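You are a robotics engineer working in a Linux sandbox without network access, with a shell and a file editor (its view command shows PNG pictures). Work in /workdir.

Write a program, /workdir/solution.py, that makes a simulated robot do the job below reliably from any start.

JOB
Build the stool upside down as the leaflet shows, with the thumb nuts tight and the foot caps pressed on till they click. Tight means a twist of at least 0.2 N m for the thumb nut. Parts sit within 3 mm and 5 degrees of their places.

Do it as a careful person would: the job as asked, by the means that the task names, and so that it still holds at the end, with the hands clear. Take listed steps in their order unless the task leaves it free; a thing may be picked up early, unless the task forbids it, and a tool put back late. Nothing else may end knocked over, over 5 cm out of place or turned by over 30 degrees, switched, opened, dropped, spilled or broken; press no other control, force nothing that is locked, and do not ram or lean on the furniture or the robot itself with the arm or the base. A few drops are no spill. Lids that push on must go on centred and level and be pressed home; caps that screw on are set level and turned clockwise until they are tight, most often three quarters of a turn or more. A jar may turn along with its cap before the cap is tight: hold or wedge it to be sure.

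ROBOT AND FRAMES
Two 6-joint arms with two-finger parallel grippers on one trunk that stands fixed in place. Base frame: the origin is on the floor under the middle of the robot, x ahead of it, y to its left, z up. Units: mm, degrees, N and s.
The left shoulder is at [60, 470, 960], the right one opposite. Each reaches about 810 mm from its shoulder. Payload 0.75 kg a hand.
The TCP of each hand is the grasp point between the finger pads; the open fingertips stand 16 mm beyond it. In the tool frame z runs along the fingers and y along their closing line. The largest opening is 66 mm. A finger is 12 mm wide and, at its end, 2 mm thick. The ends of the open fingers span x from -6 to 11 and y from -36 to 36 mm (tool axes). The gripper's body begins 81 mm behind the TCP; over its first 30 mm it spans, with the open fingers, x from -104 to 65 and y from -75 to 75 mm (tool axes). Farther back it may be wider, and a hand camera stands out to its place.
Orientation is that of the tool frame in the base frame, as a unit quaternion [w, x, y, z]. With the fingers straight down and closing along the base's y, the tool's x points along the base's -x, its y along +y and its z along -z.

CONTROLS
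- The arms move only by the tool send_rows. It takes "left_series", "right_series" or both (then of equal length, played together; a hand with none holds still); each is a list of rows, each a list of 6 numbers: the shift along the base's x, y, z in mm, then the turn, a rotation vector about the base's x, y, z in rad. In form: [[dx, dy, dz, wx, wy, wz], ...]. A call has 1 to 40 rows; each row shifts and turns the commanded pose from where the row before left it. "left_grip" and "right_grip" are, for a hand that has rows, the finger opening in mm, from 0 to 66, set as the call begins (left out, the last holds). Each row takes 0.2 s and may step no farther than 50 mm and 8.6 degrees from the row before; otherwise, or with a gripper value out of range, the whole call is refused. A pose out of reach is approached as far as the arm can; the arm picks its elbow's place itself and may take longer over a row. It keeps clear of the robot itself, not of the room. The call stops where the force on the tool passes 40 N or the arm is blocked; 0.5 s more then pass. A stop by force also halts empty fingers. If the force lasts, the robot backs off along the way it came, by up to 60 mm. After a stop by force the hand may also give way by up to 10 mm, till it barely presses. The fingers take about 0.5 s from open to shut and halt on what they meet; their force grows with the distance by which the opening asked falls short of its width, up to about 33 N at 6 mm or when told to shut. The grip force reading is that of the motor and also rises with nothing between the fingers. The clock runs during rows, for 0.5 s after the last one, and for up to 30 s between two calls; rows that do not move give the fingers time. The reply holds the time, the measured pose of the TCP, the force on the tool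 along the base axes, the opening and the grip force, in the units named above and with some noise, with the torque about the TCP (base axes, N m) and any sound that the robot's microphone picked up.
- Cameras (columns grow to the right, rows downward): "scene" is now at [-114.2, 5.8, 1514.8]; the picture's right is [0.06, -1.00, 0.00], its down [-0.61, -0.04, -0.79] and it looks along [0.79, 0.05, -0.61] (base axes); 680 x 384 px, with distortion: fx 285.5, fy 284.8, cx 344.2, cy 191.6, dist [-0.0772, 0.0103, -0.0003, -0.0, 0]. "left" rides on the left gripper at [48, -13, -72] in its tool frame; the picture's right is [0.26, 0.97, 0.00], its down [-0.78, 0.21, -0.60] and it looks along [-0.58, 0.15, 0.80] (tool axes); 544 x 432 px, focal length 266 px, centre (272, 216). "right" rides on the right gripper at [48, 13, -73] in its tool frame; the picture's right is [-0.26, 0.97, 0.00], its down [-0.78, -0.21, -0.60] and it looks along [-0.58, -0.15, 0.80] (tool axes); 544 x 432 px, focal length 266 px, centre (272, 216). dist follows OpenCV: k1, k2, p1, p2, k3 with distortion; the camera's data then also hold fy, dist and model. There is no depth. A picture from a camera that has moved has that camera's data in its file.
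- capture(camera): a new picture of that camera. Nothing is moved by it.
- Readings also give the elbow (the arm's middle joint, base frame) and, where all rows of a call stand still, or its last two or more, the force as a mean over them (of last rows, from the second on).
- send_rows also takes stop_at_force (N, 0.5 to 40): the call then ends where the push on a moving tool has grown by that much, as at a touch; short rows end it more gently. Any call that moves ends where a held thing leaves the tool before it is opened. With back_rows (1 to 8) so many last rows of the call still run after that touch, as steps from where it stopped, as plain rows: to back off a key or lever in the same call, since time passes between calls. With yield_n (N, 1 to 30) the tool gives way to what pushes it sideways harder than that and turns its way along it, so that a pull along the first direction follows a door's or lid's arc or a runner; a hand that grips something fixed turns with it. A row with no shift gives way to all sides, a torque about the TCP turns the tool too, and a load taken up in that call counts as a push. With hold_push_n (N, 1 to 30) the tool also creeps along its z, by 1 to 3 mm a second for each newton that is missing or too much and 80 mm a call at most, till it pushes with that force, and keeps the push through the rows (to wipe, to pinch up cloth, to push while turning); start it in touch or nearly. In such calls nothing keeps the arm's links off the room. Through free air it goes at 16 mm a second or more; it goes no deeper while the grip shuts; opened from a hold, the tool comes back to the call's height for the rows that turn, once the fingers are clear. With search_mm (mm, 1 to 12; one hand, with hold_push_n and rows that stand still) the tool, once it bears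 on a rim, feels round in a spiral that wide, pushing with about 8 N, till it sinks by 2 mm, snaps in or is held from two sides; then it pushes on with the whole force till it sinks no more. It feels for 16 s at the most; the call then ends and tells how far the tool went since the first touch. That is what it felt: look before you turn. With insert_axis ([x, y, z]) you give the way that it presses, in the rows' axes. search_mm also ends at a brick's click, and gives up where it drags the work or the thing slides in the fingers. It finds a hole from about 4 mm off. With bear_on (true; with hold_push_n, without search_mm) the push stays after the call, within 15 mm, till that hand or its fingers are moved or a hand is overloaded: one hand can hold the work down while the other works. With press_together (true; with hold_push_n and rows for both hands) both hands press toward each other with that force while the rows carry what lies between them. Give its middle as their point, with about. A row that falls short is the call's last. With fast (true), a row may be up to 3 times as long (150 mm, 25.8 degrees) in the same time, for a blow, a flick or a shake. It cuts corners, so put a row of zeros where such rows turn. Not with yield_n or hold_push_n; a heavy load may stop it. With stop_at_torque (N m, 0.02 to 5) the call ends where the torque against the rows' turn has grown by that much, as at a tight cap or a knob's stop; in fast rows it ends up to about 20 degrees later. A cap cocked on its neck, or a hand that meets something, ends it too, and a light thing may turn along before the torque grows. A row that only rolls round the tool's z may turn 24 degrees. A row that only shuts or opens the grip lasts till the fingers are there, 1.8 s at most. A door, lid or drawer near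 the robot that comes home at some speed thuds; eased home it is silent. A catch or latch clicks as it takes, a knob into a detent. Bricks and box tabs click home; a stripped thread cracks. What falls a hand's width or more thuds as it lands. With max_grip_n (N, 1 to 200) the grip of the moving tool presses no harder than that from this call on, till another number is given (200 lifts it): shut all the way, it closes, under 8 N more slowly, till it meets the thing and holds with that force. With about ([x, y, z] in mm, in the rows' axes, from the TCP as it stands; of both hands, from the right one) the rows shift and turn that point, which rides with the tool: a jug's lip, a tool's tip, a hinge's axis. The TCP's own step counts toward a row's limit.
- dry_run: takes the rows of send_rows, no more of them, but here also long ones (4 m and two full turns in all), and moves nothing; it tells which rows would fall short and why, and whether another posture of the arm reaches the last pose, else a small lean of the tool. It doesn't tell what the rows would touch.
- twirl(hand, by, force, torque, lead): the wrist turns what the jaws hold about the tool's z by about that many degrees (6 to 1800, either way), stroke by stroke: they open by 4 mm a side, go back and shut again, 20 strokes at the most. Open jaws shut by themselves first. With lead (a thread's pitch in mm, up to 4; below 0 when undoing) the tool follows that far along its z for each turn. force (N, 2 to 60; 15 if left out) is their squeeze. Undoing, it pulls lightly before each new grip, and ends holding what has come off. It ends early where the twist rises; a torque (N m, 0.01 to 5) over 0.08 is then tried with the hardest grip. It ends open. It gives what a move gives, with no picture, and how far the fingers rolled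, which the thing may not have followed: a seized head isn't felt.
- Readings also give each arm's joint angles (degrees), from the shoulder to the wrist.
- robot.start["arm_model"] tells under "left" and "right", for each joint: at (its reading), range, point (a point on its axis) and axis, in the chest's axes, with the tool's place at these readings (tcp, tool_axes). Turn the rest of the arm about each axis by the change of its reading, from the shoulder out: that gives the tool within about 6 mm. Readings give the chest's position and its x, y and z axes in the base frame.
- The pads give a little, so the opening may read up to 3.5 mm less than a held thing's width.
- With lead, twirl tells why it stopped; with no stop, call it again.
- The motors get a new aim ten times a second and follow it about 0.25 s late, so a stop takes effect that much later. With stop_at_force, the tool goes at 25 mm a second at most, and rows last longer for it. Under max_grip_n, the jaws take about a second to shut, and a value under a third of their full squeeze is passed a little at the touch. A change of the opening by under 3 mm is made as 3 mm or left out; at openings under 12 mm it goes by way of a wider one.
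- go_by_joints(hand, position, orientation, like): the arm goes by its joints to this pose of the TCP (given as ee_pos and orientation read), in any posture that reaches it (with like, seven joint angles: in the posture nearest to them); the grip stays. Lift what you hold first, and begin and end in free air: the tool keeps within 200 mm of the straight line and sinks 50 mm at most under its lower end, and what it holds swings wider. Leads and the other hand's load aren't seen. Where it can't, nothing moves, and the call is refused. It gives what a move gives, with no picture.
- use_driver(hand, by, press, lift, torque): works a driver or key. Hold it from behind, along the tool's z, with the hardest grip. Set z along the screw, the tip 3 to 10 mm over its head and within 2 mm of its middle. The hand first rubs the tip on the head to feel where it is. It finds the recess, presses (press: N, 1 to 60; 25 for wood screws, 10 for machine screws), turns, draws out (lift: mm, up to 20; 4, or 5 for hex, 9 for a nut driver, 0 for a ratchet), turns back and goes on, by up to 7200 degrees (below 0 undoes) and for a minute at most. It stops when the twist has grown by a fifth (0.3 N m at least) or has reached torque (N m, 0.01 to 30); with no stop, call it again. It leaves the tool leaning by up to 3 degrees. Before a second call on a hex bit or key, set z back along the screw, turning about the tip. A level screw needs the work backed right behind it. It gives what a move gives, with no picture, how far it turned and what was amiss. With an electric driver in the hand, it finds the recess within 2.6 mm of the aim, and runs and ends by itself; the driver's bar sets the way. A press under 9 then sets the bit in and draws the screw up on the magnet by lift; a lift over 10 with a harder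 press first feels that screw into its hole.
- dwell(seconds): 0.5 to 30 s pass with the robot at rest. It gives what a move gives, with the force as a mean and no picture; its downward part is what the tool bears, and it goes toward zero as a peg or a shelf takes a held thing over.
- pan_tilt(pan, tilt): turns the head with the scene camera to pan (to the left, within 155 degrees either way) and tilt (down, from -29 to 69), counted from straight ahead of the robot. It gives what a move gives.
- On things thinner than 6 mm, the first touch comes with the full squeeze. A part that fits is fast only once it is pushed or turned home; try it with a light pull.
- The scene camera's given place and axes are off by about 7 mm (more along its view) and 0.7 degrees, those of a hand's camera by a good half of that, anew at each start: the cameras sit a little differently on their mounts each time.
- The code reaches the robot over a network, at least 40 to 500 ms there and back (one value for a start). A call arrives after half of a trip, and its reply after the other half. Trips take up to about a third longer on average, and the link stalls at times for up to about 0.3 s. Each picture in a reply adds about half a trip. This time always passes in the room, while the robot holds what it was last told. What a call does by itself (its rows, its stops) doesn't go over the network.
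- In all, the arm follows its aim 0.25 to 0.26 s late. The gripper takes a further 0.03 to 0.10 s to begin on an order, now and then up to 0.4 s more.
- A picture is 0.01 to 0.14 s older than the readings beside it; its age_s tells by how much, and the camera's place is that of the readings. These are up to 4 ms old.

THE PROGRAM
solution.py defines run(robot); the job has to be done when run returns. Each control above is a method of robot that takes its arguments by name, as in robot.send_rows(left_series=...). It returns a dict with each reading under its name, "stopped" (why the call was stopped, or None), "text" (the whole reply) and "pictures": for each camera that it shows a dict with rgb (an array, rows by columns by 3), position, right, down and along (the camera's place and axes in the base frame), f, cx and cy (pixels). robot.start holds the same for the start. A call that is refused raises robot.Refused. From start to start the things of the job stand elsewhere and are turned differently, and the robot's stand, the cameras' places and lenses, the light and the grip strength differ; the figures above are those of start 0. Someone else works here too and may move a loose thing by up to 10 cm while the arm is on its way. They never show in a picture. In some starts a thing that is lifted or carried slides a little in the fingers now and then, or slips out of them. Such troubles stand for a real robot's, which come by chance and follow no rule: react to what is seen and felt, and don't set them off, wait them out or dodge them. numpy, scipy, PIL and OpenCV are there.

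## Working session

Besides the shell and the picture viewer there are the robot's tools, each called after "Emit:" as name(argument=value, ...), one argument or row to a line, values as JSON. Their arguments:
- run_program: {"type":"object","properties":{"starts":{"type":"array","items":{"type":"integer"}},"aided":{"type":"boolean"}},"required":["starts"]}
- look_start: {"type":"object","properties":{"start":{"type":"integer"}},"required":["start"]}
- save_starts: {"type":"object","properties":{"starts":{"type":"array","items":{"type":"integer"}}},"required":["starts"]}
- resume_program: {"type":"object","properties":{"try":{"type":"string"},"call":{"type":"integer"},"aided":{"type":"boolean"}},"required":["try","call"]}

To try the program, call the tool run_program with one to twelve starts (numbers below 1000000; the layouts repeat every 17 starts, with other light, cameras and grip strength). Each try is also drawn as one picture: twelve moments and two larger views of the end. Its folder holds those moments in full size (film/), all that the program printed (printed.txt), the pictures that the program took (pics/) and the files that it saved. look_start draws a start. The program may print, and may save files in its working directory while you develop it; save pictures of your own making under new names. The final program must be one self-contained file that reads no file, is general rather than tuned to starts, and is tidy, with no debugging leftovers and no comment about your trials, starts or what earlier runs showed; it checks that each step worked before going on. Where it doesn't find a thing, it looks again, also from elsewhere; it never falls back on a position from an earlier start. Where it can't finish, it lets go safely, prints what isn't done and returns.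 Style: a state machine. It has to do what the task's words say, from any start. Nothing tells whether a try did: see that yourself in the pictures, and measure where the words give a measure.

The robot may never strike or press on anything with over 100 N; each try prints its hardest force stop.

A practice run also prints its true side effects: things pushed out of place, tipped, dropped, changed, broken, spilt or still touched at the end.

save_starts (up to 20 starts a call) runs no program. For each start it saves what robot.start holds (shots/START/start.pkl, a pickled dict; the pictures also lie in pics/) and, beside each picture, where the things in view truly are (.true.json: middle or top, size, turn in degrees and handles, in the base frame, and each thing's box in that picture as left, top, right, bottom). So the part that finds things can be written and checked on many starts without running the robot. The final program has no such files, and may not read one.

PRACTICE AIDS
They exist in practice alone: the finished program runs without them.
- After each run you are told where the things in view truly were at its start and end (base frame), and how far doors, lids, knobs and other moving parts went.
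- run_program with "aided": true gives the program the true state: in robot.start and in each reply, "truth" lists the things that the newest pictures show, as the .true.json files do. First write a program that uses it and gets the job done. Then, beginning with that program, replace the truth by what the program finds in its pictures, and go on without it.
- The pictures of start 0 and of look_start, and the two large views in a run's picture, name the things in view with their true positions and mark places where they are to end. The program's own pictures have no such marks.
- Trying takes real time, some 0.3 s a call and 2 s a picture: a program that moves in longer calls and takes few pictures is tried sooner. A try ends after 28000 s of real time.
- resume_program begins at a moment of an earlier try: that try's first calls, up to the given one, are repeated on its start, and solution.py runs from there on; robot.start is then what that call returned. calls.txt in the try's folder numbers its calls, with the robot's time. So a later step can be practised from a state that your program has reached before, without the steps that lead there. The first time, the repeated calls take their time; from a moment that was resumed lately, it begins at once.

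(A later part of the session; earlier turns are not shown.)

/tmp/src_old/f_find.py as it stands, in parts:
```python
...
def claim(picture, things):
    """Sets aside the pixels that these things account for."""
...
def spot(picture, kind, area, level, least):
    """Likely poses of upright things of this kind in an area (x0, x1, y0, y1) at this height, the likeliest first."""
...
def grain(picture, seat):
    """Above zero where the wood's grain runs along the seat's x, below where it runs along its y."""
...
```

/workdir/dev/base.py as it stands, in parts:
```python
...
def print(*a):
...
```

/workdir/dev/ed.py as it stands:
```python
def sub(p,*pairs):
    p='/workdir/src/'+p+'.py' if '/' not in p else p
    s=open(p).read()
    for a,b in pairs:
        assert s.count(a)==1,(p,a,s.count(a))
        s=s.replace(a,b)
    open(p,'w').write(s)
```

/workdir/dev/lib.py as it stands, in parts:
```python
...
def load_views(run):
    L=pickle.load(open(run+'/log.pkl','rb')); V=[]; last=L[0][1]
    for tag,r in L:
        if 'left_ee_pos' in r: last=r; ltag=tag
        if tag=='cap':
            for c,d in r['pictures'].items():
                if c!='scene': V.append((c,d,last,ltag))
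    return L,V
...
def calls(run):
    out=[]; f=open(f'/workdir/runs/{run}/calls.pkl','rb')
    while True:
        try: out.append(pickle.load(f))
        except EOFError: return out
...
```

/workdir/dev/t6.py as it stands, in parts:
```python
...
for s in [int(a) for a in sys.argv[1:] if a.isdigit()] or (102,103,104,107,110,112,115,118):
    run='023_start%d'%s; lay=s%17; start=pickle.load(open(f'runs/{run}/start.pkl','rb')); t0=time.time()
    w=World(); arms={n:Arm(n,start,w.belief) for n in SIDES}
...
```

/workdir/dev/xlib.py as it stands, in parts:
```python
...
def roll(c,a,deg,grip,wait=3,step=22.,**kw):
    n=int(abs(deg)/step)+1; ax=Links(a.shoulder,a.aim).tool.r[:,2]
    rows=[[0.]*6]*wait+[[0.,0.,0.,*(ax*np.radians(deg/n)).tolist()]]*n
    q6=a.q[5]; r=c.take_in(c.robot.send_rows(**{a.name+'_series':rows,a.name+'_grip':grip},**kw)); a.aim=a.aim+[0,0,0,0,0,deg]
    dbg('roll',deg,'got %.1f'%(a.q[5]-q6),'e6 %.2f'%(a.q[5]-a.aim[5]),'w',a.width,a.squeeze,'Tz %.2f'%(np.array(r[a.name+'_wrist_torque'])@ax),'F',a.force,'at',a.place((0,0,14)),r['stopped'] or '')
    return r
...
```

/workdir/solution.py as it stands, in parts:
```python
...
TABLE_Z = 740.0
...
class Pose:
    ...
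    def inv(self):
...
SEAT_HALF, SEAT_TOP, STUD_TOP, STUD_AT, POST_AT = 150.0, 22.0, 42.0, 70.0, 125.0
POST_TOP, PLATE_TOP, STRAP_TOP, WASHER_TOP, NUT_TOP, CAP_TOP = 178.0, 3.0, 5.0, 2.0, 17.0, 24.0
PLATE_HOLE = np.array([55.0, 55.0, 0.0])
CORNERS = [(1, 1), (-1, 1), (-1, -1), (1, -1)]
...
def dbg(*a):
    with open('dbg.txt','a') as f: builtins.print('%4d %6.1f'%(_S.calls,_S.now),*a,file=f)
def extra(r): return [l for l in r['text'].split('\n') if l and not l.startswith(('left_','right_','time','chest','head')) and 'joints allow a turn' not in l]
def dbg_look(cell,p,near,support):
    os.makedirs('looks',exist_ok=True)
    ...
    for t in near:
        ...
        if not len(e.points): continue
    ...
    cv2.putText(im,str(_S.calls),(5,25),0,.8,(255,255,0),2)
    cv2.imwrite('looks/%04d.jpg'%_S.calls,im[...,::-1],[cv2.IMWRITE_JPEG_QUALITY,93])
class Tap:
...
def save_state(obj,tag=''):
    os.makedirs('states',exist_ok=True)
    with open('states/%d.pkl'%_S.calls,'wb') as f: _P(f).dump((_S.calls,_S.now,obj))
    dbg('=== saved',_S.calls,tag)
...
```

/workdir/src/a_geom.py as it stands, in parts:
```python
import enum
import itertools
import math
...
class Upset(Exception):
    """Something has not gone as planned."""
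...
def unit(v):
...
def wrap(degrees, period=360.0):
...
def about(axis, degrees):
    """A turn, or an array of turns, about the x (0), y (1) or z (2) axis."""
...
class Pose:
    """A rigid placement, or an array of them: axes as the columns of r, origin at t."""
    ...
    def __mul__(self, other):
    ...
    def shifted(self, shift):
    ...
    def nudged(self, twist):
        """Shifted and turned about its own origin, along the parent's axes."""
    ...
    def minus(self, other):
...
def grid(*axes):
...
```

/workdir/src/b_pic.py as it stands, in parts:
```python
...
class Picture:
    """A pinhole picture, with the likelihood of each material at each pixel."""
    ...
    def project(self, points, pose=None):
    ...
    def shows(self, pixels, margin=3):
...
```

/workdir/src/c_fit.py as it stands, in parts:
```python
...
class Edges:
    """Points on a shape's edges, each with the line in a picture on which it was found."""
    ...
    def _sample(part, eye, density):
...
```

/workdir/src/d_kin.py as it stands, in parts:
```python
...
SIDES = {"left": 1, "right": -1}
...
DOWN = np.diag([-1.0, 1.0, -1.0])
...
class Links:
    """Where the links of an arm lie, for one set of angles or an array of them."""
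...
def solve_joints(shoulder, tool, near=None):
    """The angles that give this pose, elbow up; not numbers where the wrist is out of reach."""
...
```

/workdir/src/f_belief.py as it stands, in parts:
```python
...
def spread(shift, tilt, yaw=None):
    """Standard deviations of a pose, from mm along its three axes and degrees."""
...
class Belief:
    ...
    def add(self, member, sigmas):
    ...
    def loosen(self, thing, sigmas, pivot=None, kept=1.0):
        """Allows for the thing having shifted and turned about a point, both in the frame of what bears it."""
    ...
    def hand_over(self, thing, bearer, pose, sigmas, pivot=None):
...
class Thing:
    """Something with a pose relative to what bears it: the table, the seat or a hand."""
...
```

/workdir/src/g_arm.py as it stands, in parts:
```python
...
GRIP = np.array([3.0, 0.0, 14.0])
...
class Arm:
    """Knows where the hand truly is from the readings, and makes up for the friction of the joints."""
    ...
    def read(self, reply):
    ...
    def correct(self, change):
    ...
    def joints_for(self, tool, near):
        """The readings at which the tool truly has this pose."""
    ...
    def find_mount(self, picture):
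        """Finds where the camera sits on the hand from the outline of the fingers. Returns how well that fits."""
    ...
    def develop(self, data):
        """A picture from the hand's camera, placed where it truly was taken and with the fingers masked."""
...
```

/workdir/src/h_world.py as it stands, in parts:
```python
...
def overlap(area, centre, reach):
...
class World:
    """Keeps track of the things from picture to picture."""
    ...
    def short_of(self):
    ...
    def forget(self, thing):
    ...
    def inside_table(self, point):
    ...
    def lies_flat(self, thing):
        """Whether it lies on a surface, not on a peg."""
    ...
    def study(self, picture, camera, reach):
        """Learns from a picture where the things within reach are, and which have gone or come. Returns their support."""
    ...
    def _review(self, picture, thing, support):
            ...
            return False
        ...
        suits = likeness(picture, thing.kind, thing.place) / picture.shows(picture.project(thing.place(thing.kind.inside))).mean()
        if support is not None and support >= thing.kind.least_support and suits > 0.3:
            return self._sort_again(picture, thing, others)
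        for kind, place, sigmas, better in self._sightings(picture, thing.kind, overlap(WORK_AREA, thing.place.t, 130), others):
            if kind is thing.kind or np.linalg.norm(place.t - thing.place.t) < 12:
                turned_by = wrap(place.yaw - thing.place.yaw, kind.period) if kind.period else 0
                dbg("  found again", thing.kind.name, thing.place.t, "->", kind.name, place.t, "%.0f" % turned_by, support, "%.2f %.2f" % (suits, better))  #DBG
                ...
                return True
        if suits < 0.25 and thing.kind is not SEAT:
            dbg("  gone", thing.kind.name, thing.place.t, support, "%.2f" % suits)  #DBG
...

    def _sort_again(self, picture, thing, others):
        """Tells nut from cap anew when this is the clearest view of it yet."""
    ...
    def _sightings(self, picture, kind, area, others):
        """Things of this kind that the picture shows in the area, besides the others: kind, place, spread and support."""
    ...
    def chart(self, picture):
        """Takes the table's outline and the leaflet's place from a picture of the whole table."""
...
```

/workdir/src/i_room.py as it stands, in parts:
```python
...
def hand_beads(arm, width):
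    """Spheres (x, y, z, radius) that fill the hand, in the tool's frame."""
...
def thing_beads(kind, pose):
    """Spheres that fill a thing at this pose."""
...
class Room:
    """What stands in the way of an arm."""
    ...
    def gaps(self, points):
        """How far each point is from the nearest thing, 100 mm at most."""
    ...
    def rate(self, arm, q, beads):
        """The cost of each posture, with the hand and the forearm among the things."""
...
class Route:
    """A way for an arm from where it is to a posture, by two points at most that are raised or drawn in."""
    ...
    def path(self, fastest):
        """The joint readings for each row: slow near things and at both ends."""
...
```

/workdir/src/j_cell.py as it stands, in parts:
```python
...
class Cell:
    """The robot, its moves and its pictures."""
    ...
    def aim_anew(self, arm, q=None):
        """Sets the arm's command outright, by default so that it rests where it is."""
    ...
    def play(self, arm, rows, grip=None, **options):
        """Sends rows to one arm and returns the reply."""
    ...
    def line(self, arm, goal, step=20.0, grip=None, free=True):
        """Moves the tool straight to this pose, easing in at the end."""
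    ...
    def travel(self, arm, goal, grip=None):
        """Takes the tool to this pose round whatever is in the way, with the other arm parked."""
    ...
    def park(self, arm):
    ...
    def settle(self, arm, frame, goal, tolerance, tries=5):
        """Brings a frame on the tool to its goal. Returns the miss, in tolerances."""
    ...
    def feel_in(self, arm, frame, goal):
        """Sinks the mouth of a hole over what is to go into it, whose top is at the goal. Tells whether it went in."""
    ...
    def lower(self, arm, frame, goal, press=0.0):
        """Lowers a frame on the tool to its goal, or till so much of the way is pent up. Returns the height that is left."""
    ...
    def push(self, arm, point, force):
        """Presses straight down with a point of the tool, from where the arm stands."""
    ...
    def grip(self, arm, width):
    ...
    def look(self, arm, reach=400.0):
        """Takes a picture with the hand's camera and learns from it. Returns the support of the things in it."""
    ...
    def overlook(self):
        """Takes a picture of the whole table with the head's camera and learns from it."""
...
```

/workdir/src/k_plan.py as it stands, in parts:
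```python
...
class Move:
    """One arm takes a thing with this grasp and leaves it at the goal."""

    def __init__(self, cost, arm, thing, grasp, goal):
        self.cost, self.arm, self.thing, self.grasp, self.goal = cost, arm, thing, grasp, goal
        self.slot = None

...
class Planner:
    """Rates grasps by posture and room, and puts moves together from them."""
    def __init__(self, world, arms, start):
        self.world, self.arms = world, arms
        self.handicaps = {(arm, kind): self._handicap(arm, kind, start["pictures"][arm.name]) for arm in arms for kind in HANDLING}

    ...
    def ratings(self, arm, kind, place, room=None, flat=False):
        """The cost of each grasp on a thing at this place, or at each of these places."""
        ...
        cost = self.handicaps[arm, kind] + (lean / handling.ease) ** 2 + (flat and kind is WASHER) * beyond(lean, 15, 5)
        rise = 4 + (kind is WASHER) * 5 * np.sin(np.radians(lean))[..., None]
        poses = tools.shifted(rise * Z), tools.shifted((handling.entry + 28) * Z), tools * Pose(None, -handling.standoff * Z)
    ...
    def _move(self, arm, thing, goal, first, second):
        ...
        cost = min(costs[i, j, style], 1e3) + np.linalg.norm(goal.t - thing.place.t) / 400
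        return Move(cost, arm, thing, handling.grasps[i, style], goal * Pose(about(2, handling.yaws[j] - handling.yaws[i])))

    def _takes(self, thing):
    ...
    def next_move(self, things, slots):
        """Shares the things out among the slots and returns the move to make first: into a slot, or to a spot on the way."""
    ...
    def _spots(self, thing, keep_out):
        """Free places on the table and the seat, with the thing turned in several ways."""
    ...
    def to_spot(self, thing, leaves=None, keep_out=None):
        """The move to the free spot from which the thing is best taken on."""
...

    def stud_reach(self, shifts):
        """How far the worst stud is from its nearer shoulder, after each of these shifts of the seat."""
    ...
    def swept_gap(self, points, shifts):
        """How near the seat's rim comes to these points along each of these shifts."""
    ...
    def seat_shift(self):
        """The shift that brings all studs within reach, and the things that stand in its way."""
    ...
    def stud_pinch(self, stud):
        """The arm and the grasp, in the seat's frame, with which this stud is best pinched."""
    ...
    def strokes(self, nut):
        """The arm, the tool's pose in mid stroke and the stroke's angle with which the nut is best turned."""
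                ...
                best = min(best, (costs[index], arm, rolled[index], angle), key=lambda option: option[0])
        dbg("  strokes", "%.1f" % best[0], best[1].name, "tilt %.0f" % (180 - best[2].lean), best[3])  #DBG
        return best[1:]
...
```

```bash
cd /workdir; cat > src/l_job.py <<'E'


# ---------------------------------------------------------------- the job

SURVEY_VIEWS = [(290, 440, 1020, -15, 0), (430, 470, 1000, 15, 0), (420, 240, 1000, -30, 10), (290, 130, 1020, -15, 0)]
HOLD, AXIS = Pose(None, GRIP), Pose(None, GRIP * Z)
TIGHT, NUT_TRAVEL = 0.32, 6.0
MOST_UPSETS, MOST_MOVES, MOST_PULLS, MOST_STROKES = 30, 70, 12, 70


class State(enum.Enum):
    SURVEY, CHOOSE, SEARCH, DRAW_SEAT, PICK, SET_DOWN, FIT, CHECK, TIGHTEN, PRESS, REGROUP, DONE, GIVE_UP = range(13)


class Slot:
    """A place on the stool that wants a part."""

    def __init__(self, kind, x, y, z, yaw=0.0):
        self.kind, self.pose = kind, Pose.flat(x, y, z, yaw)
        self.thing, self.fast = None, kind not in (NUT, CAP)

    def holds(self, thing, seat):
        """Whether the thing sits here as it should; a nut or a cap may still have some way to go."""
        off = (seat.place * self.pose).inv * thing.place
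        aside, most_lean = (4.5, 7) if self.kind is CAP else (2.6, {WASHER: 6, NUT: 7}.get(self.kind, 2))
        return (thing.kind is self.kind and np.linalg.norm(off.t[:2]) < aside and off.lean < most_lean
                and -2.5 < off.t[2] < {NUT: NUT_TRAVEL + 2, CAP: 12}.get(self.kind, 1.8)
                and (not self.kind.period or abs(wrap(off.yaw, self.kind.period)) < (8 if self.kind is CAP else 2.5)))


def stool_slots(grain):
    """The leaflet's steps in their order. The straps run along the wood's grain."""
    strap, washer, nut = np.cumsum([SEAT_TOP + PLATE_TOP, STRAP_TOP, WASHER_TOP])
    return [*(Slot(LEG, *corner * POST_AT, SEAT_TOP, 90 * k) for k, corner in enumerate(CORNERS)),
            *(Slot(STRAP, 0, at, strap) if grain > 0 else Slot(STRAP, at, 0, strap, 90) for at in (-STUD_AT, STUD_AT)),
            *(Slot(WASHER, *corner * STUD_AT, washer) for corner in CORNERS),
            *(Slot(NUT, *corner * STUD_AT, nut) for corner in CORNERS),
            *(Slot(CAP, *corner * POST_AT, SEAT_TOP + POST_TOP - CAP_DEPTH) for corner in CORNERS)]


class Job:
    """The state machine: each state does one thing, checks it and names the next state."""

    def __init__(self, robot):
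        self.cell = Cell(robot)
        self.world, self.belief, self.arms = self.cell.world, self.cell.belief, self.cell.arms
        self.planner = self.move = self.slot = self.last_seen = None
        self.slots = []
        self.upsets = self.moves = self.pulls = 0
        self.state = State.SURVEY

    def run(self):
        while self.state not in (State.DONE, State.GIVE_UP):
            save_state(self, self.state.name)  #DBG
            try:
                self.state = getattr(self, self.state.name.lower())()
            except (Upset, self.cell.robot.Refused) as upset:
                dbg("UPSET", self.state.name, repr(upset))  #DBG
                self.upsets += 1
                self.planner and self.planner.shun(self.move, self.state is State.PICK)
                self.state = State.REGROUP if self.upsets < MOST_UPSETS else State.GIVE_UP
        self.finish()

    # states

    def survey(self):
        cell = self.cell
        for arm in self.arms:
            arm.find_mount(Picture(cell.robot.start["pictures"][arm.name]))
            cell.aim_anew(arm, arm.q + (0, -2, 0, 0, 2, 0))
        for arm in self.arms:
            cell.park(arm)
        cell.overlook()
        for arm, (x, y, z, yaw, tilt) in itertools.product(self.arms, SURVEY_VIEWS):
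            cell.travel(arm, Pose(about(2, yaw * arm.side) @ about(1, -tilt) @ DOWN, (x, y * arm.side, z)))
            cell.look(arm, 620)
        if self.world.seat is None:
            raise Upset("the seat is not in sight")
        self.planner, self.slots = Planner(self.world, self.arms, cell.robot.start), stool_slots(self.world.grain)
        return State.CHOOSE

    def choose(self):
        world, self.move = self.world, None
        for slot, thing in itertools.product(self.slots, world.things):
            if slot.thing is None and thing.loose and slot.holds(thing, world.seat):
                slot.thing, thing.loose = thing, False
        self.slot = next((slot for slot in self.slots if slot.thing and not slot.fast), None)
        if self.slot:
            return State.TIGHTEN if self.slot.kind is NUT else State.PRESS
        kind = next((slot.kind for slot in self.slots if slot.thing is None), None)
        if kind is None:
            return State.DONE
        if self.moves > MOST_MOVES:
            return State.GIVE_UP
        if {kind, LEG} & set(world.short_of()):
            return State.SEARCH
        if self.pulls < MOST_PULLS and not any(slot.thing for slot in self.slots) and self.planner.stud_reach(np.zeros(3)) > NUT_REACH:
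            return State.DRAW_SEAT
        things, slots = [t for t in world.of(kind) if t.loose], [s for s in self.slots if s.kind is kind and s.thing is None]
        self.move = self.planner.next_move(things, slots)
        return State.PICK

    def search(self):
        """Looks where the missing thing was last seen, at dark spots in the head's picture, then all over the table."""
        cell, world = self.cell, self.world
        wanted = {LEG, next(slot.kind for slot in self.slots if slot.thing is None)}
        for arm in self.arms:
            cell.park(arm)
        picture = cell.overlook()
        claim(picture, [t for t in world.things if t.kind is not SEAT])
        hints = [p.t for p in spot(picture, NUT, WORK_AREA, TABLE_Z, 0.5) if world.inside_table(p.t) > 8][:6]
        near = world.seat.place.t if self.last_seen is None else self.last_seen
        sweep = sorted((p for p in grid(range(290, 900, 130), range(-650, 651, 130), [TABLE_Z]) if world.inside_table(p) > 0),
                       key=lambda p: np.linalg.norm(p - near))
        eyes = []
        for point in [near * (1, 1, 0) + TABLE_Z * Z + (0, 0, SEAT_TOP), *hints, *sweep]:
            if not wanted & set(world.short_of()):
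                return State.CHOOSE
            self._look_at(point, eyes)
        return State.GIVE_UP if wanted & set(world.short_of()) else State.CHOOSE

    def draw_seat(self):
        """Draws the seat nearer by a stud, a little at a time and by the stud that keeps it from turning."""
        cell, seat, planner = self.cell, self.world.seat, self.planner
        shift, in_the_way = planner.seat_shift()
        dbg("  seat at", seat.place.t, "%.1f" % seat.place.yaw, "reach %.0f" % planner.stud_reach(np.zeros(3)), "shift", shift, [t.kind.name for t in in_the_way])  #DBG
        if in_the_way:
            self.move = planner.to_spot(in_the_way[0], keep_out=lambda p, room: planner.swept_gap(p[None], 1.2 * shift) < room + 25)
            return State.PICK
        if not shift.any():
            self.pulls = MOST_PULLS
            return State.CHOOSE
        self.pulls += 1
        levers = STUDS @ seat.place.r.T
        turned = wrap(seat.place.yaw, 90)
        leading = np.argsort(-levers @ shift)[:2]
        stud = STUDS[min(leading, key=lambda k: np.cross(levers[k], shift)[2] * turned)]
        self.move = planner.stud_pinch(stud)
        arm, handling = self.move.arm, HANDLING[SEAT]
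        self._close_in(self.move)
        if abs(arm.width - handling.width) > 2.5:
            raise Upset("missed the stud")
        before = arm.place
        pull = unit(shift) * (1.25 * min(np.linalg.norm(shift), 22 + 5 * abs(turned), 42) + 5)
        cell.line(arm, before.shifted(pull), 6, free=False)
        cell.aim_anew(arm)
        moved = (arm.place(GRIP) - before(GRIP)) * (1, 1, 0)
        spin = np.cross(seat.place.r @ stud, moved)[2] / 22000
        seat.pose = seat.pose.nudged(np.r_[moved - np.cross(spin * Z, seat.place.r @ stud), 0, 0, spin])
        self.belief.loosen(seat, spread((2, 2, 0), 0, 3), seat.pose(stud))
        self._withdraw(arm, handling)
        cell.look(arm)
        return State.CHOOSE

    def pick(self):
        cell, move = self.cell, self.move
        if move.cost > WORST_COST:
            return State.GIVE_UP
        arm, thing, handling = move.arm, move.thing, HANDLING[move.thing.kind]
        dbg("PICK", thing.kind.name, thing.place.t, arm.name, "cost %.1f" % move.cost, "tilt %.0f" % (180 - move.grasp.lean), "to", move.goal.t, "slot" if move.slot else "spot")  #DBG
        self.moves += 1
        self.last_seen = thing.place(thing.kind.middle)
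        self._close_in(move)
        if abs(arm.width - handling.width) > 2.5:
            self.belief.loosen(thing, spread((3, 3, 0.5), 0, 5))
            raise Upset("missed the " + thing.kind.name)
        pose = arm.place.inv * thing.place
        pose = pose.shifted(-Y * pose(move.grasp(GRIP) * (thing.kind is LEG, thing.kind is LEG, 1))[1])
        self.belief.hand_over(thing, arm, pose, spread((1, 0.3, 1), 1.5), GRIP)
        thing.loose, arm.held = False, thing
        arm.load, arm.load_at = handling.weight, pose((22, 22, 30) if thing.kind is LEG else thing.kind.middle)
        cell.line(arm, arm.place.shifted((handling.entry + 22) * Z), 10)
        self._look_at_held(arm)
        return State.FIT if move.slot else State.SET_DOWN

    def set_down(self):
        cell, move = self.cell, self.move
        arm, thing = move.arm, move.thing
        cell.travel(arm, move.goal.shifted(28 * Z) * thing.pose.inv)
        self._look_at_held(arm)
        cell.line(arm, move.goal.shifted(6 * Z) * thing.pose.inv, 8)
        with contextlib.suppress(Upset):
            cell.lower(arm, thing.pose, move.goal, 2.5)
        self._let_go(arm)
        self.world.lay(thing, Pose.flat(*thing.place.t[:2], move.goal.t[2], thing.place.yaw), spread((2, 2, 0.2), 0.1, 2))
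        thing.loose = True
        self._withdraw(arm, HANDLING[thing.kind])
        cell.look(arm)
        return State.CHOOSE

    def fit(self):
        cell, move, seat = self.cell, self.move, self.world.seat
        arm, thing, kind, handling = move.arm, move.thing, move.thing.kind, HANDLING[move.thing.kind]
        mouth = Pose(None, PLATE_HOLE * (kind is LEG))
        base, local = seat, move.slot.pose * Pose(about(2, wrap((seat.place * move.slot.pose).inv.__mul__(move.goal).yaw, 360)))
        local = move.slot.pose * Pose(about(2, kind.period * round(local.yaw / kind.period - move.slot.pose.yaw / kind.period))) if kind.period else local
        if kind is CAP:
            base = min(self.world.of(LEG), key=lambda leg: np.linalg.norm((leg.place.t - move.goal.t)[:2]))
            local = Pose.flat(0, 0, POST_TOP - CAP_DEPTH, 90 * round((move.goal.yaw - base.place.yaw) / 90))
            self.belief.loosen(base, spread((0.4, 0.4, 0.1), 0.2))

        def goal(height):
            return (base.place * local * mouth).shifted(height * Z)

        self.belief.loosen(seat, spread((0.7, 0.7, 0), 0, 0.2))
        cell.travel(arm, goal(handling.entry + 26) * (thing.pose * mouth).inv)
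        for _ in range(2):
            self._look_at_held(arm)
            cell.line(arm, goal(handling.entry + 7) * (thing.pose * mouth).inv, 8)
            self._look_at_held(arm)
            cell.settle(arm, thing.pose * mouth, goal(handling.entry + 6), spread((2, 2, 3), 2 if kind in (WASHER, NUT) else 0.8,
                                                                                  0.6 if kind.period else 9), 3)
            self._look_at_held(arm)
            if cell.feel_in(arm, thing.pose * mouth, goal(handling.entry - 0.5)):
                break
            cell.line(arm, arm.place.shifted(22 * Z), 8)
        else:
            raise Upset("the %s does not go on" % kind.name)
        rest, press = {LEG: (0, 4), STRAP: (0, 2.5), WASHER: (3.5, 0), NUT: (NUT_TRAVEL, 0), CAP: (1, 0)}[kind]
        with contextlib.suppress(Upset):
            cell.lower(arm, thing.pose * mouth, goal(rest), press)
            if kind is CAP:
                move.slot.fast = self._press_home(arm, thing.pose((0, 0, CAP_TOP / 2)))
        self._let_go(arm)
        self.belief.hand_over(thing, seat, seat.place.inv * base.place * local.shifted(NUT_TRAVEL * Z * (kind is NUT)),
                              spread((0.8, 0.8, 2.5), 1.5))
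        self._withdraw(arm, handling)
        return State.CHECK

    def check(self):
        move, seat = self.move, self.world.seat
        thing, eyes = move.thing, [move.arm.camera.place.t]
        support = self.cell.look(move.arm).get(thing, 0)
        dbg("CHECK", thing.kind.name, "%.2f" % support, D(thing.place.minus(move.goal)))  #DBG
        while (support < 0.45 or not move.slot.holds(thing, seat)) and len(eyes) < 3:
            self.belief.loosen(thing, spread((1, 1, 3), 2))
            support = self._look_at(thing.place(thing.kind.middle * (1, 1, 0)), eyes).get(thing, 0)
            dbg("CHECK again", thing.kind.name, "%.2f" % support, D(thing.place.minus(move.goal)))  #DBG
        if support < 0.35:
            self.last_seen = thing.place.t
            self.world.forget(thing)
        thing.loose = True
        if not (support >= 0.35 and move.slot.holds(thing, seat)):
            move.slot.fast = move.slot.kind not in (NUT, CAP)
            raise Upset("the %s does not sit right" % thing.kind.name)
        return State.CHOOSE

    def tighten(self):
        """Turns the nut clockwise, stroke by stroke, till it is down and bears the twist."""
        cell, slot, seat = self.cell, self.slot, self.world.seat
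        nut, opening = slot.thing, HANDLING[NUT].opening
        arm, middle, angle = self.planner.strokes(nut)

        def goal(back=0):
            height = np.clip((seat.place.inv * nut.place).t[2] - slot.pose.t[2], 0, NUT_TRAVEL)
            return (seat.place * slot.pose)((0, 0, height + 12)) - back * middle.r[:, 2]

        cell.travel(arm, Pose(middle.r, goal(45)) * AXIS.inv, opening)
        cell.look(arm)
        cell.line(arm, Pose(middle.r, goal()) * AXIS.inv, 10)
        self._roll(arm, -angle / 2, opening)
        start = middle.r @ about(2, -angle / 2)
        for stroke in range(MOST_STROKES):
            if stroke % 4 == 0:
                self.belief.loosen(nut, spread((0.1, 0.1, 0.7), 0.2))
                cell.look(arm, 250)
            cell.settle(arm, AXIS, Pose(start, goal()), spread((1.5, 1.5, 2), 2.5, 4), 2)
            turned, twist = self._roll(arm, angle, 0, stop_at_torque=0.25)
            gripped = abs(arm.width - HANDLING[NUT].width) < 3.5
            dbg("STROKE", stroke, "turned %.0f twist %.2f width %.1f" % (turned, twist, arm.width), "nut z %.1f" % nut.pose.t[2])  #DBG
            if not gripped:
                raise Upset("lost the nut")
            nut.pose = nut.pose.shifted(-min(turned / 360, max(nut.pose.t[2] - slot.pose.t[2], 0)) * Z)
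            if twist > TIGHT and nut.pose.t[2] - slot.pose.t[2] < 1.2:
                break
            self._roll(arm, -turned, opening)
        else:
            raise Upset("the nut does not come tight")
        slot.fast = True
        cell.aim_anew(arm)
        self._withdraw(arm, HANDLING[NUT])
        return State.CHOOSE

    def press(self):
        raise NotImplementedError

    def regroup(self):
        """After an upset: puts down what is held, or takes the empty hand out of the way."""
        cell = self.cell
        for arm in self.arms:
            thing = arm.held
            if thing and abs(arm.width - HANDLING[thing.kind].width) < 4:
                self._rise(arm, HANDLING[thing.kind].entry + 10 if arm.place(GRIP)[2] < 1000 else 0)
                self.move = self.planner.put_away(arm)
                return State.SET_DOWN
            if thing:
                self.last_seen = thing.place(thing.kind.middle)
                self.world.forget(thing)
                arm.held, arm.load = None, 0.0
            if not arm.parked:
                cell.aim_anew(arm)
                cell.grip(arm, max(arm.width + 12, 32) if arm.width < 30 else arm.width)
                self._rise(arm, 45)
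                cell.look(arm)
        return State.CHOOSE if self.planner else State.SURVEY

    def finish(self):
        for arm in self.arms:
            with contextlib.suppress(Upset, self.cell.robot.Refused):
                self.cell.park(arm)
        undone = [slot.kind.name for slot in self.slots if not (slot.thing and slot.fast)] if self.slots else ["everything"]
        print("The stool is built." if not undone else "Not done: " + ", ".join(undone) + ".")

    # parts of states

    def _rise(self, arm, height):
        for shift in (height * Z, -height * arm.place.r[:, 2]):
            with contextlib.suppress(Upset):
                return self.cell.line(arm, arm.place.shifted(shift), 10, free=False)

    def _look_at(self, point, eyes):
        view = self.planner.view(point, eyes)
        if view.cost > 20:
            eyes.append(point)
            return {}
        self.cell.travel(view.arm, view.goal, 66)
        eyes.append(view.arm.camera.place.t)
        return self.cell.look(view.arm, 480)

    def _close_in(self, move):
        """Brings the open fingers round the thing, looking on the way, and shuts them."""
        cell, arm, thing, kind, handling = self.cell, move.arm, move.thing, move.thing.kind, HANDLING[move.thing.kind]
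        planned, flat = thing.place, kind is WASHER and self.world.lies_flat(thing)
        grasp, frame = move.grasp, HOLD
        if flat:
            frame = Pose(None, GRIP + (np.clip(-12 * grasp.r[2, 0], -3.5, 3.5), 0, 2.3))
            grasp = Pose(grasp.r) * frame.inv

        def tool(back):
            return thing.place * grasp * Pose(None, -back * Z)

        cell.travel(arm, tool(handling.standoff), handling.opening)
        self.belief.loosen(thing, spread((1.5, 1.5, 0.1), 0, 1.5 if kind.period else 0))
        for back in (0.4 * handling.standoff, 4 if flat else 0):
            support = cell.look(arm).get(thing, 0)
            off = thing.place.minus(planned)
            if thing not in self.world.things or thing.kind is not kind or np.linalg.norm(off[:3]) > 14 or abs(off[5]) > 0.25:
                self.move = None
                raise Upset("the %s is not where it was" % kind.name)
            if support < kind.least_support:
                self.belief.loosen(thing, spread((4, 4, 0.5), 0, 5))
                raise Upset("the %s is not seen clearly" % kind.name)
            cell.line(arm, tool(back), 12)
        cell.look(arm)
        across = 0.7 if kind is WASHER else 1.0
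        cell.settle(arm, frame, tool(3 if flat else 0) * frame, spread((across, across, 1.5 if flat else across), 1.5, 1 if kind.period else 5))
        if flat:
            cell.lower(arm, frame, tool(0) * frame, 2.0)
        cell.grip(arm, 0)
        dbg("  gripped", kind.name, arm.width, arm.squeeze, D((arm.place * frame).minus(tool(0) * frame)))  #DBG

    def _look_at_held(self, arm):
        thing = arm.held
        if abs(arm.width - HANDLING[thing.kind].width) > 4:
            raise Upset("dropped the " + thing.kind.name)
        self.cell.look(arm)

    def _let_go(self, arm):
        thing, arm.held, arm.load = arm.held, None, 0.0
        self.cell.aim_anew(arm)
        self.cell.grip(arm, HANDLING[thing.kind].opening)

    def _withdraw(self, arm, handling):
        if arm.width < handling.opening - 3:
            self.cell.grip(arm, handling.opening)
        self.cell.line(arm, arm.place * Pose(None, -handling.standoff * Z), 14)

    def _press_home(self, arm, point):
        """Presses ever harder till the cap clicks. Tells whether it did."""
        self.cell.heard = ""
        for force in (12, 18, 24, 30):
            self.cell.push(arm, point, force)
            dbg("  pushed", force, arm.force, arm.place(point), self.cell.heard)  #DBG
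            if "snap" in self.cell.heard or "click" in self.cell.heard:
                return True
        return False

    def _roll(self, arm, angle, grip, **options):
        """Sets the fingers, then rolls the hand. Returns how far it rolled and the twist against it at the end."""
        axis, count, before = Links(arm.shoulder, arm.aim).tool.r[:, 2], int(abs(angle) / 22) + 1, arm.q[5]
        arm.aim = arm.aim + (0, 0, 0, 0, 0, angle)
        reply = self.cell.play(arm, [[0.0] * 6] * 3 + [[0, 0, 0, *(axis * math.radians(angle / count)).tolist()]] * count, grip, **options)
        return arm.q[5] - before, -np.dot(reply[arm.name + "_wrist_torque"], axis)


def run(robot):
    robot = Tap(robot)  #DBG
    if RESUME: return resume(robot)  #DBG
    Job(robot).run()
E
python3 - <<'E'
exec(open('/workdir/dev/ed.py').read())
sub('a_geom',("import enum\n","import contextlib\nimport enum\n"))
sub('l_job',('''        base, local = seat, move.slot.pose * Pose(about(2, wrap((seat.place * move.slot.pose).inv.__mul__(move.goal).yaw, 360)))
        local = move.slot.pose * Pose(about(2, kind.period * round(local.yaw / kind.period - move.slot.pose.yaw / kind.period))) if kind.period else local
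''','''        base, local = seat, move.slot.pose * Pose(about(2, move.turn))
'''))
sub('k_plan',('''    def __init__(self, cost, arm, thing, grasp, goal):
        self.cost, self.arm, self.thing, self.grasp, self.goal = cost, arm, thing, grasp, goal
''','''    def __init__(self, cost, arm, thing, grasp, goal, turn=0):
        self.cost, self.arm, self.thing, self.grasp, self.goal, self.turn = cost, arm, thing, grasp, goal, turn
'''),
('''        return Move(cost, arm, thing, handling.grasps[i, style], goal * Pose(about(2, handling.yaws[j] - handling.yaws[i])))
''','''        turned = handling.yaws[j] - handling.yaws[i]
        return Move(cost, arm, thing, handling.grasps[i, style], goal * Pose(about(2, turned)), turned)
'''),
("        self.world, self.arms = world, arms\n","        self.world, self.arms, self.shunned = world, arms, []\n"),
('''        rise = 4 +''','''        for tool in self.shunned:
            cost = cost + 2.5 * (np.linalg.norm(tools.t - tool.t, axis=-1) < 15) * (np.linalg.norm(tools.r - tool.r, axis=(-2, -1)) < 0.5)
        rise = 4 +'''),
('''    def stud_reach(self''','''    def put_away(self, arm):
        """The move that leaves what the arm holds on a free spot."""
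        thing = arm.held
        spots = self._spots(thing, None)
        q = solve_joints(arm.shoulder, spots.shifted(7 * Z) * thing.pose.inv)
        costs = Room.of(self.world).rate(arm, q, hand_beads(arm, HANDLING[thing.kind].opening))
        costs += self.ratings(arm, thing.kind, spots, None, True).min((-2, -1)) + np.linalg.norm(spots.t - thing.place.t, axis=1) / 100
        return Move(costs.min(), arm, thing, thing.pose.inv, spots[np.argmin(costs)])

    def shun(self, move, at_start):
        """Makes the grasp of a move that went wrong dearer, where the thing was taken or where it was to go."""
        if move and move.grasp and (at_start or move.goal):
            self.shunned.append((move.thing.place if at_start else move.goal) * move.grasp)

    def stud_reach(self'''))
sub('h_world',('''        if support is not None and support >= thing.kind.least_support and suits > 0.3:
            return self._sort_again(picture, thing, others)
        for kind, place, sigmas, better in self._sightings(picture, thing.kind, overlap(WORK_AREA, thing.place.t, 130), others):
            if kind is thing.kind or np.linalg.norm(place.t - thing.place.t) < 12:
''','''        support = support or 0.0
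        fair = support >= thing.kind.least_support and (suits > 0.3 or thing.kind is SEAT)
        if fair and (support > 0.5 or thing.kind is SEAT):
            return self._sort_again(picture, thing, others)
        area = overlap(WORK_AREA, thing.place.t, 25 if fair else 130)
        for kind, place, sigmas, better in self._sightings(picture, thing.kind, area, others):
            if better > (support + 0.12) * fair and (kind is thing.kind or np.linalg.norm(place.t - thing.place.t) < 12):
'''),("if suits < 0.25 and thing.kind is not SEAT:","if suits < 0.25 and not fair and thing.kind is not SEAT:"))
E
cat > dev/harness.py <<'E'

# ---- development harness (not part of the final program)
import pickle, builtins, time, sys, types, os, traceback
np.set_printoptions(precision=2,suppress=True,linewidth=250)
RESUME=None; STOP_AT=None
class _S: calls=0; pics=0; now=0.; truth=[]; looks=0; cpu=0.
def dbg(*a):
    with open('dbg.txt','a') as f: builtins.print('%4d %6.1f'%(_S.calls,_S.now),*a,file=f)
def extra(r): return [l for l in r['text'].split('\n') if l and not l.startswith(('left_','right_','time','chest','head')) and 'joints allow a turn' not in l]
def dbg_look(cell,p,near,support):
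    os.makedirs('looks',exist_ok=True)
    k=2; im=cv2.resize(np.clip(255*(p.rgb/255)**.75,0,255).astype('uint8'),None,fx=k,fy=k,interpolation=cv2.INTER_CUBIC)
    for t in cell.world.things:
        if not t.shape: continue
        pts=[]
        for part in t.shape:
            pts.append(Edges._sample(part,t.place.inv(p.pose.t),p.f/5.)[2])
        W=t.place(np.vstack(pts)); W=W[p.pose.inv(W)[:,2]>15]
        if not len(W): continue
        u=p.project(W); u=((u[p.shows(u)]+.5)*k).astype(int); s=support.get(t)
        im[u[:,1],u[:,0]]=(255,255,255) if s is None else (0,255,255) if s>.45 else (255,0,255)
    cv2.putText(im,str(_S.calls),(5,25),0,.8,(255,255,0),2)
    cv2.imwrite('looks/%04d.jpg'%_S.calls,im[...,::-1],[cv2.IMWRITE_JPEG_QUALITY,88])
class Tap:
    def __init__(s,robot):
        s._r=robot; s.start=robot.start; s.Refused=robot.Refused; pickle.dump(robot.start,open('start.pkl','wb'))
    def __getattr__(s,name):
        if name.startswith('_'): raise AttributeError(name)
        f=getattr(s._r,name)
        def call(**kw):
            try: r=f(**kw)
            except s.Refused as e: _S.calls+=1; dbg('    >> REFUSED',name,e); raise
            _S.calls+=1; _S.now=r.get('time',_S.now)
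            if r.get('truth'): _S.truth=r['truth']
            keep={k:v for k,v in r.items() if k!='pictures'}
            if name=='capture': keep['pictures']={c:{k:(cv2.imencode('.png',v)[1] if k=='rgb' and KEEP_PICS else None if k=='rgb' else v) for k,v in d.items()} for c,d in r['pictures'].items()}
            with open('calls.pkl','ab') as fh: pickle.dump((_S.calls,name,kw,keep),fh)
            if name not in('capture','dry_run') and extra(r): dbg('    >>',name,extra(r))
            return r
        return call
KEEP_PICS=False
class _P(pickle.Pickler):
    def persistent_id(s,o):
        if isinstance(o,Tap): return ('robot',)
        if isinstance(o,type) and globals().get(o.__name__) is o and not o.__module__.startswith(('scipy','numpy')): return ('g',o.__name__)
        if isinstance(o,enum.Enum): return ('e',type(o).__name__,o.name)
        if isinstance(o,Kind): return ('g',next(k for k,v in globals().items() if v is o))
def save_state(obj,tag=''):
    os.makedirs('states',exist_ok=True)
    with open('states/%d.pkl'%_S.calls,'wb') as f: _P(f).dump((_S.calls,_S.now,obj))
    dbg('===',tag,'cpu %.0f'%time.process_time(),time.strftime('%H:%M:%S'))
    if STOP_AT and STOP_AT(obj): obj.state=State.GIVE_UP; obj.give_up=lambda:State.GIVE_UP
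def load_state(path,robot):
    class U(pickle.Unpickler):
        def persistent_load(s,i): return robot if i[0]=='robot' else globals()[i[1]] if i[0]=='g' else globals()[i[1]][i[2]]
    _S.calls,_S.now,obj=U(open(path,'rb')).load(); return obj
def resume(robot):
    job=load_state(RESUME,robot)
    if 'PATCH' in globals(): PATCH(job)
    job.run()
def D(t): return t*[1,1,1,57.3,57.3,57.3]
E
cat > dev/t8.py <<'E'
"""offline: plan the whole job on the surveyed worlds"""
exec(open('/workdir/dev/lib.py').read())
import time
VERB='-v' in sys.argv
def dbg(*a):
    if VERB and a[0].strip() in('direct','strokes'): print('    ',*a)
def surveyed(s):
    run='023_start%d'%s; start=pickle.load(open(f'runs/{run}/start.pkl','rb'))
    w=World(); arms={n:Arm(n,start,w.belief) for n in SIDES}
    for a in arms.values(): a.find_mount(Picture(start['pictures'][a.name]))
    for _,n,kw,r in calls(run):
        if n!='capture':
            for a in arms.values(): a.read(r)
            continue
        d=r['pictures'][kw['camera']]
        if kw['camera']=='scene':
            p=Picture(d); cam=Thing(p.given); w.belief.add(cam,spread(5,.5)); w.chart(p); w.study(p,cam,1500)
        else:
            a=arms[kw['camera']]; w.study(a.develop(d),a.camera,620)
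    return w,list(arms.values()),start
def go(w,arm,tool,width,held=None):
    beads=hand_beads(arm,width); up=None
    if held: beads=np.vstack([beads,thing_beads(held.kind,held.pose)]); up=held.pose.r[:,2] if held.kind is LEG else None
    q=arm.joints_for(tool,None); t0=time.time(); r=Route(Room.of(w),arm,q,beads,up); n=len(r.path(32 if up is not None else 48)); arm.q=q; arm.correct(0)
    return '[%d rows gap %.0f %.1fs]'%(n,r.gaps.min(),time.time()-t0)
def do(w,arms,m,t0):
    a,t,h=m.arm,m.thing,HANDLING[m.thing.kind]; dt=time.time()-t0
    if m.cost>WORST_COST: print('  IMPOSSIBLE',t.kind.name,t.place.t); return False
    out=''
    for o in arms:
        if o is not a and not o.parked: out+='P'+go(w,o,Pose(about(2,20*o.side)@DOWN,(300,600*o.side,1060)),40); o.parked=True
    a.parked=False; p0=t.place
    out+=go(w,a,p0*m.grasp*Pose(None,-h.standoff*Z),h.opening); q1=a.joints_for(p0*m.grasp,None)
    a.q=a.joints_for((p0*m.grasp).shifted((h.entry+22)*Z),None); a.correct(0); t.bearer,t.pose=a,m.grasp.inv
    out+=go(w,a,m.goal.shifted((h.entry+26)*Z)*m.grasp,h.width,t); q2=a.joints_for(m.goal*m.grasp,None)
    a.q=a.joints_for(m.goal*m.grasp*Pose(None,-h.standoff*Z),None); a.correct(0)
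    w.lay(t,m.goal,RESTING)
    if m.slot: m.slot.thing=t; t.loose=False
    tilt=np.degrees(np.arcsin(-m.grasp.r[2,0]))
    print('  %-6s %s cost %4.1f tilt %3.0f'%(t.kind.name,a.name[0],m.cost,tilt),p0.t[:2].round(),'->',m.goal.t[:2].round(),'slot' if m.slot else 'SPOT','j3 %.0f %.0f j6 %.0f %.0f'%(q1[2],q2[2],q1[5],q2[5]),'%.1fs'%dt,out); return True
def plan_all(w,arms,pl,slots):
    print('seat',w.seat.place.t.round(),'%.0f'%wrap(w.seat.place.yaw,90),'reach %.0f'%pl.stud_reach(np.zeros(3)))
    for _ in range(8):
        if pl.stud_reach(np.zeros(3))<=NUT_REACH: break
        t0=time.time(); shift,way=pl.seat_shift(); print('  shift',shift,[t.kind.name for t in way],'%.0f'%pl.stud_reach(shift))
        if way: do(w,arms,pl.to_spot(way[0],keep_out=lambda p,room:pl.swept_gap(p[None],1.2*shift)<room+25),t0)
        else: w.seat.pose=w.seat.pose.shifted(shift); break
    for kind in (LEG,STRAP,WASHER,NUT,CAP):
        for _ in range(12):
            things=[t for t in w.of(kind) if t.loose]; free=[s for s in slots if s.kind is kind and not s.thing]
            if not things or not free: break
            t0=time.time(); m=pl.next_move(things,free)
            try:
                if not do(w,arms,m,t0): break
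            except Upset as e: print('  UPSET',e,kind.name,m.cost); break
            if kind is NUT and m.slot:
                t0=time.time(); a,tool,ang=pl.strokes(m.thing); print('       strokes',a.name[0],'tilt %.0f'%(180-tool.lean),ang,'%.1fs'%(time.time()-t0),'j3 %.0f'%a.joints_for(tool,None)[2])
if __name__=='__main__':
  for s in [int(a) for a in sys.argv[1:] if a.isdigit()] or (102,103,104,107,110,112,115,118):
    w,arms,start=surveyed(s); print(s,end=' ')
    plan_all(w,arms,Planner(w,arms,start),stool_slots(w.grain))
E
python3 dev/t8.py -v 102 2>&1 | cut -c1-200
```

```text
102 seat [612.  68. 742.] -3 reach 774
  shift [-150.   30.    0.] ['nut', 'cap', 'cap'] 646
  nut    l cost  4.7 tilt  -0 [410.  36.] -> [430. 330.] SPOT j3 60 111 j6 158 -21 0.3s P[2 rows gap 62 0.0s][22 rows gap 36 0.2s][14 rows gap 32 0.1s]
  shift [-150.   30.    0.] ['cap', 'cap'] 646
  cap    l cost  4.5 tilt  -0 [409. 170.] -> [400. 360.] SPOT j3 94 120 j6 -80 -78 0.2s [7 rows gap 32 0.0s][8 rows gap 29 0.0s]
  shift [-150.   30.    0.] ['cap'] 646
  cap    l cost  4.4 tilt  -0 [409. 220.] -> [430. 390.] SPOT j3 102 115 j6 -30 -42 0.2s [8 rows gap 34 0.0s][8 rows gap 29 0.0s]
  shift [-150.   30.    0.] [] 646
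       direct leg [760.45 403.5  742.57] -> [592.33 217.29 764.34] left 6.7 apart 11.0
  leg    l cost  6.7 tilt -40 [760. 404.] -> [592. 217.] slot j3 48 59 j6 -143 -88 0.1s [11 rows gap 35 0.0s][13 rows gap 26 0.1s]
       direct leg [ 665.48 -171.75  742.59] -> [580.98 -32.45 764.68] left 1000.4 apart 11.9
  leg    r cost 17.0 tilt -35 [ 665. -172.] -> [ 470. -470.] SPOT j3 55 102 j6 -139 -58 0.3s P[13 rows gap 36 0.0s][18 rows gap 43 0.0s][21 rows gap 29 0.3s]
       direct leg [ 470.   -470.    742.58] -> [580.98 -32.45 764.68] right 9.5 apart 13.1
  leg    r cost  9.5 tilt -50 [ 470. -470.] -> [581. -32.] slot j3 100 52 j6 46 -104 0.1s [15 rows gap 27 0.6s][32 rows gap 26 0.7s]
       direct leg [659.66 550.49 742.57] -> [342.59 228.63 764.31] left 1.7 apart 9.1
  leg    l cost  1.7 tilt -15 [660. 550.] -> [343. 229.] slot j3 57 120 j6 152 127 0.0s P[20 rows gap 52 0.1s][13 rows gap 30 0.0s][18 rows gap 27 0.0s]
       direct leg [ 528.79 -472.68  742.54] -> [331.24 -21.11 764.65] right 1.2 apart 8.9
  leg    r cost  1.2 tilt  -0 [ 529. -473.] -> [331. -21.] slot j3 87 65 j6 -12 61 0.0s P[15 rows gap 28 0.2s][10 rows gap 29 0.0s][18 rows gap 23 0.0s]
       direct strap [559.98 365.98 756.59] -> [531.71  94.92 767.5 ] left 2.6 apart 8.4
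  strap  l cost  2.6 tilt  10 [560. 366.] -> [532.  95.] slot j3 89 54 j6 69 63 0.2s P[18 rows gap 27 0.0s][13 rows gap 39 0.0s][12 rows gap 23 0.1s]
       direct strap [509.92 344.52 756.7 ] -> [391.86 101.27 767.49] left 1.9 apart 7.9
  strap  l cost  1.9 tilt  -0 [510. 345.] -> [392. 101.] slot j3 87 76 j6 -131 -138 0.1s [15 rows gap 32 0.4s][10 rows gap 26 0.1s]
       direct washer [ 463.23 -288.71  760.58] -> [388.68  31.35 772.58] right 2.0 apart 7.3
  washer r cost  2.0 tilt  10 [ 463. -289.] -> [389.  31.] slot j3 107 54 j6 50 -35 1.5s P[18 rows gap 39 0.0s][12 rows gap 42 0.0s][18 rows gap 9 0.2s]
       direct washer [ 481.8  -139.59  760.58] -> [534.89 164.85 772.41] left 35.6 apart 7.1
  washer r cost  7.4 tilt  15 [ 482. -140.] -> [457.  -2.] SPOT j3 67 59 j6 109 5 1.4s [17 rows gap 3 0.1s][9 rows gap 24 0.1s]
       direct washer [457.25  -1.81 764.63] -> [395.03 171.2  772.39] left 2.0 apart 6.6
  washer l cost  2.0 tilt -15 [457.  -2.] -> [395. 171.] slot j3 56 85 j6 155 40 0.9s P[20 rows gap 30 0.0s][22 rows gap 28 0.1s][9 rows gap 24 0.1s]
       direct washer [ 475.65 -189.41  760.57] -> [534.89 164.85 772.41] left 1000.9 apart 7.6
  washer r cost  7.5 tilt  15 [ 476. -189.] -> [457.  -2.] SPOT j3 93 59 j6 65 5 0.8s P[18 rows gap 33 0.1s][15 rows gap 41 0.0s][9 rows gap 28 0.0s]
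       direct washer [457.25  -1.81 764.63] -> [534.89 164.85 772.41] left 2.0 apart 6.6
  washer l cost  2.0 tilt -15 [457.  -2.] -> [535. 165.] slot j3 56 62 j6 155 92 0.4s P[20 rows gap 30 0.0s][22 rows gap 28 0.1s][8 rows gap 25 0.1s]
       direct washer [ 469.3  -238.97  760.6 ] -> [528.54  25.   772.6 ] right 8.8 apart 8.7
  washer r cost  8.8 tilt -30 [ 469. -239.] -> [529.  25.] slot j3 104 53 j6 -73 161 0.6s P[18 rows gap 36 0.1s][17 rows gap 40 0.1s][15 rows gap 19 0.2s]
       direct nut [430.   330.   742.58] -> [534.89 164.85 774.41] left 0.5 apart 6.0
  nut    l cost  0.5 tilt  -0 [430. 330.] -> [535. 165.] slot j3 112 56 j6 129 -120 1.5s P[21 rows gap 23 0.0s][14 rows gap 20 0.1s][16 rows gap 19 0.4s]
       strokes 2.7 left tilt 10 120
       strokes l tilt 10 120 0.5s j3 54
       direct nut [ 398.51 -390.17  742.58] -> [388.68  31.35 774.58] right 2.0 apart 8.2
  nut    r cost  2.0 tilt  10 [ 399. -390.] -> [389.  31.] slot j3 124 53 j6 107 -35 0.8s P[17 rows gap 20 0.0s][12 rows gap 35 0.0s][21 rows gap 9 0.2s]
       strokes 2.2 left tilt 5 120
       strokes l tilt 5 120 0.9s j3 60
       direct nut [ 409.09 -149.21  742.58] -> [395.03 171.21 774.39] right 21.4 apart 7.2
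  nut    r cost  7.2 tilt -15 [ 409. -149.] -> [457.  -2.] SPOT j3 102 59 j6 111 148 0.8s [21 rows gap 3 0.2s][7 rows gap 21 0.1s]
       direct nut [457.25  -1.81 764.63] -> [395.03 171.21 774.39] left 1.9 apart 6.6
  nut    l cost  1.9 tilt -15 [457.  -2.] -> [395. 171.] slot j3 56 85 j6 155 40 0.4s P[19 rows gap 23 0.0s][22 rows gap 29 0.1s][10 rows gap 25 0.1s]
       strokes 2.2 left tilt 5 120
       strokes l tilt 5 120 0.8s j3 93
       direct nut [ 725.36 -329.43  742.59] -> [528.54  25.   774.6 ] right 11.6 apart 16.3
  nut    r cost 11.6 tilt -35 [ 725. -329.] -> [529.  25.] slot j3 61 60 j6 -153 157 0.0s P[18 rows gap 34 0.1s][17 rows gap 36 0.0s][19 rows gap 26 0.5s]
       strokes 8.2 left tilt 21 60
       strokes l tilt 21 60 0.1s j3 48
       direct cap [559.46 498.84 742.58] -> [592.32 217.51 924.34] left 2.2 apart 8.2
  cap    l cost  2.2 tilt -15 [559. 499.] -> [592. 218.] slot j3 75 55 j6 -60 154 0.1s P[21 rows gap 22 0.0s][12 rows gap 31 0.0s][17 rows gap 26 0.4s]
       direct cap [430.   390.   742.58] -> [342.58 228.85 924.31] left 0.6 apart 6.6
  cap    l cost  0.6 tilt  -0 [430. 390.] -> [343. 229.] slot j3 115 105 j6 -42 -128 0.1s [13 rows gap 32 0.1s][10 rows gap 26 0.0s]
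       direct cap [400.   360.   742.58] -> [331.24 -20.89 924.65] left 1.6 apart 8.3
  cap    l cost  1.6 tilt -10 [400. 360.] -> [331. -21.] slot j3 118 57 j6 -61 -146 0.1s [10 rows gap 22 0.0s][15 rows gap 16 0.0s]
       direct cap [369.87 322.23 742.59] -> [580.98 -32.24 924.68] left 1001.1 apart 35.9
  cap    l cost 37.7 tilt  -0 [370. 322.] -> [441.  79.] SPOT j3 123 63 j6 8 -46 0.3s [17 rows gap 14 0.1s][14 rows gap 15 0.2s]
       direct cap [440.9   79.02 764.52] -> [580.98 -32.24 924.68] right 33.7 apart 33.8
  cap    r cost 33.7 tilt -50 [441.  79.] -> [581. -32.] slot j3 68 42 j6 86 107 0.3s P[17 rows gap 35 0.0s][21 rows gap 14 0.0s][9 rows gap 16 0.0s]
```

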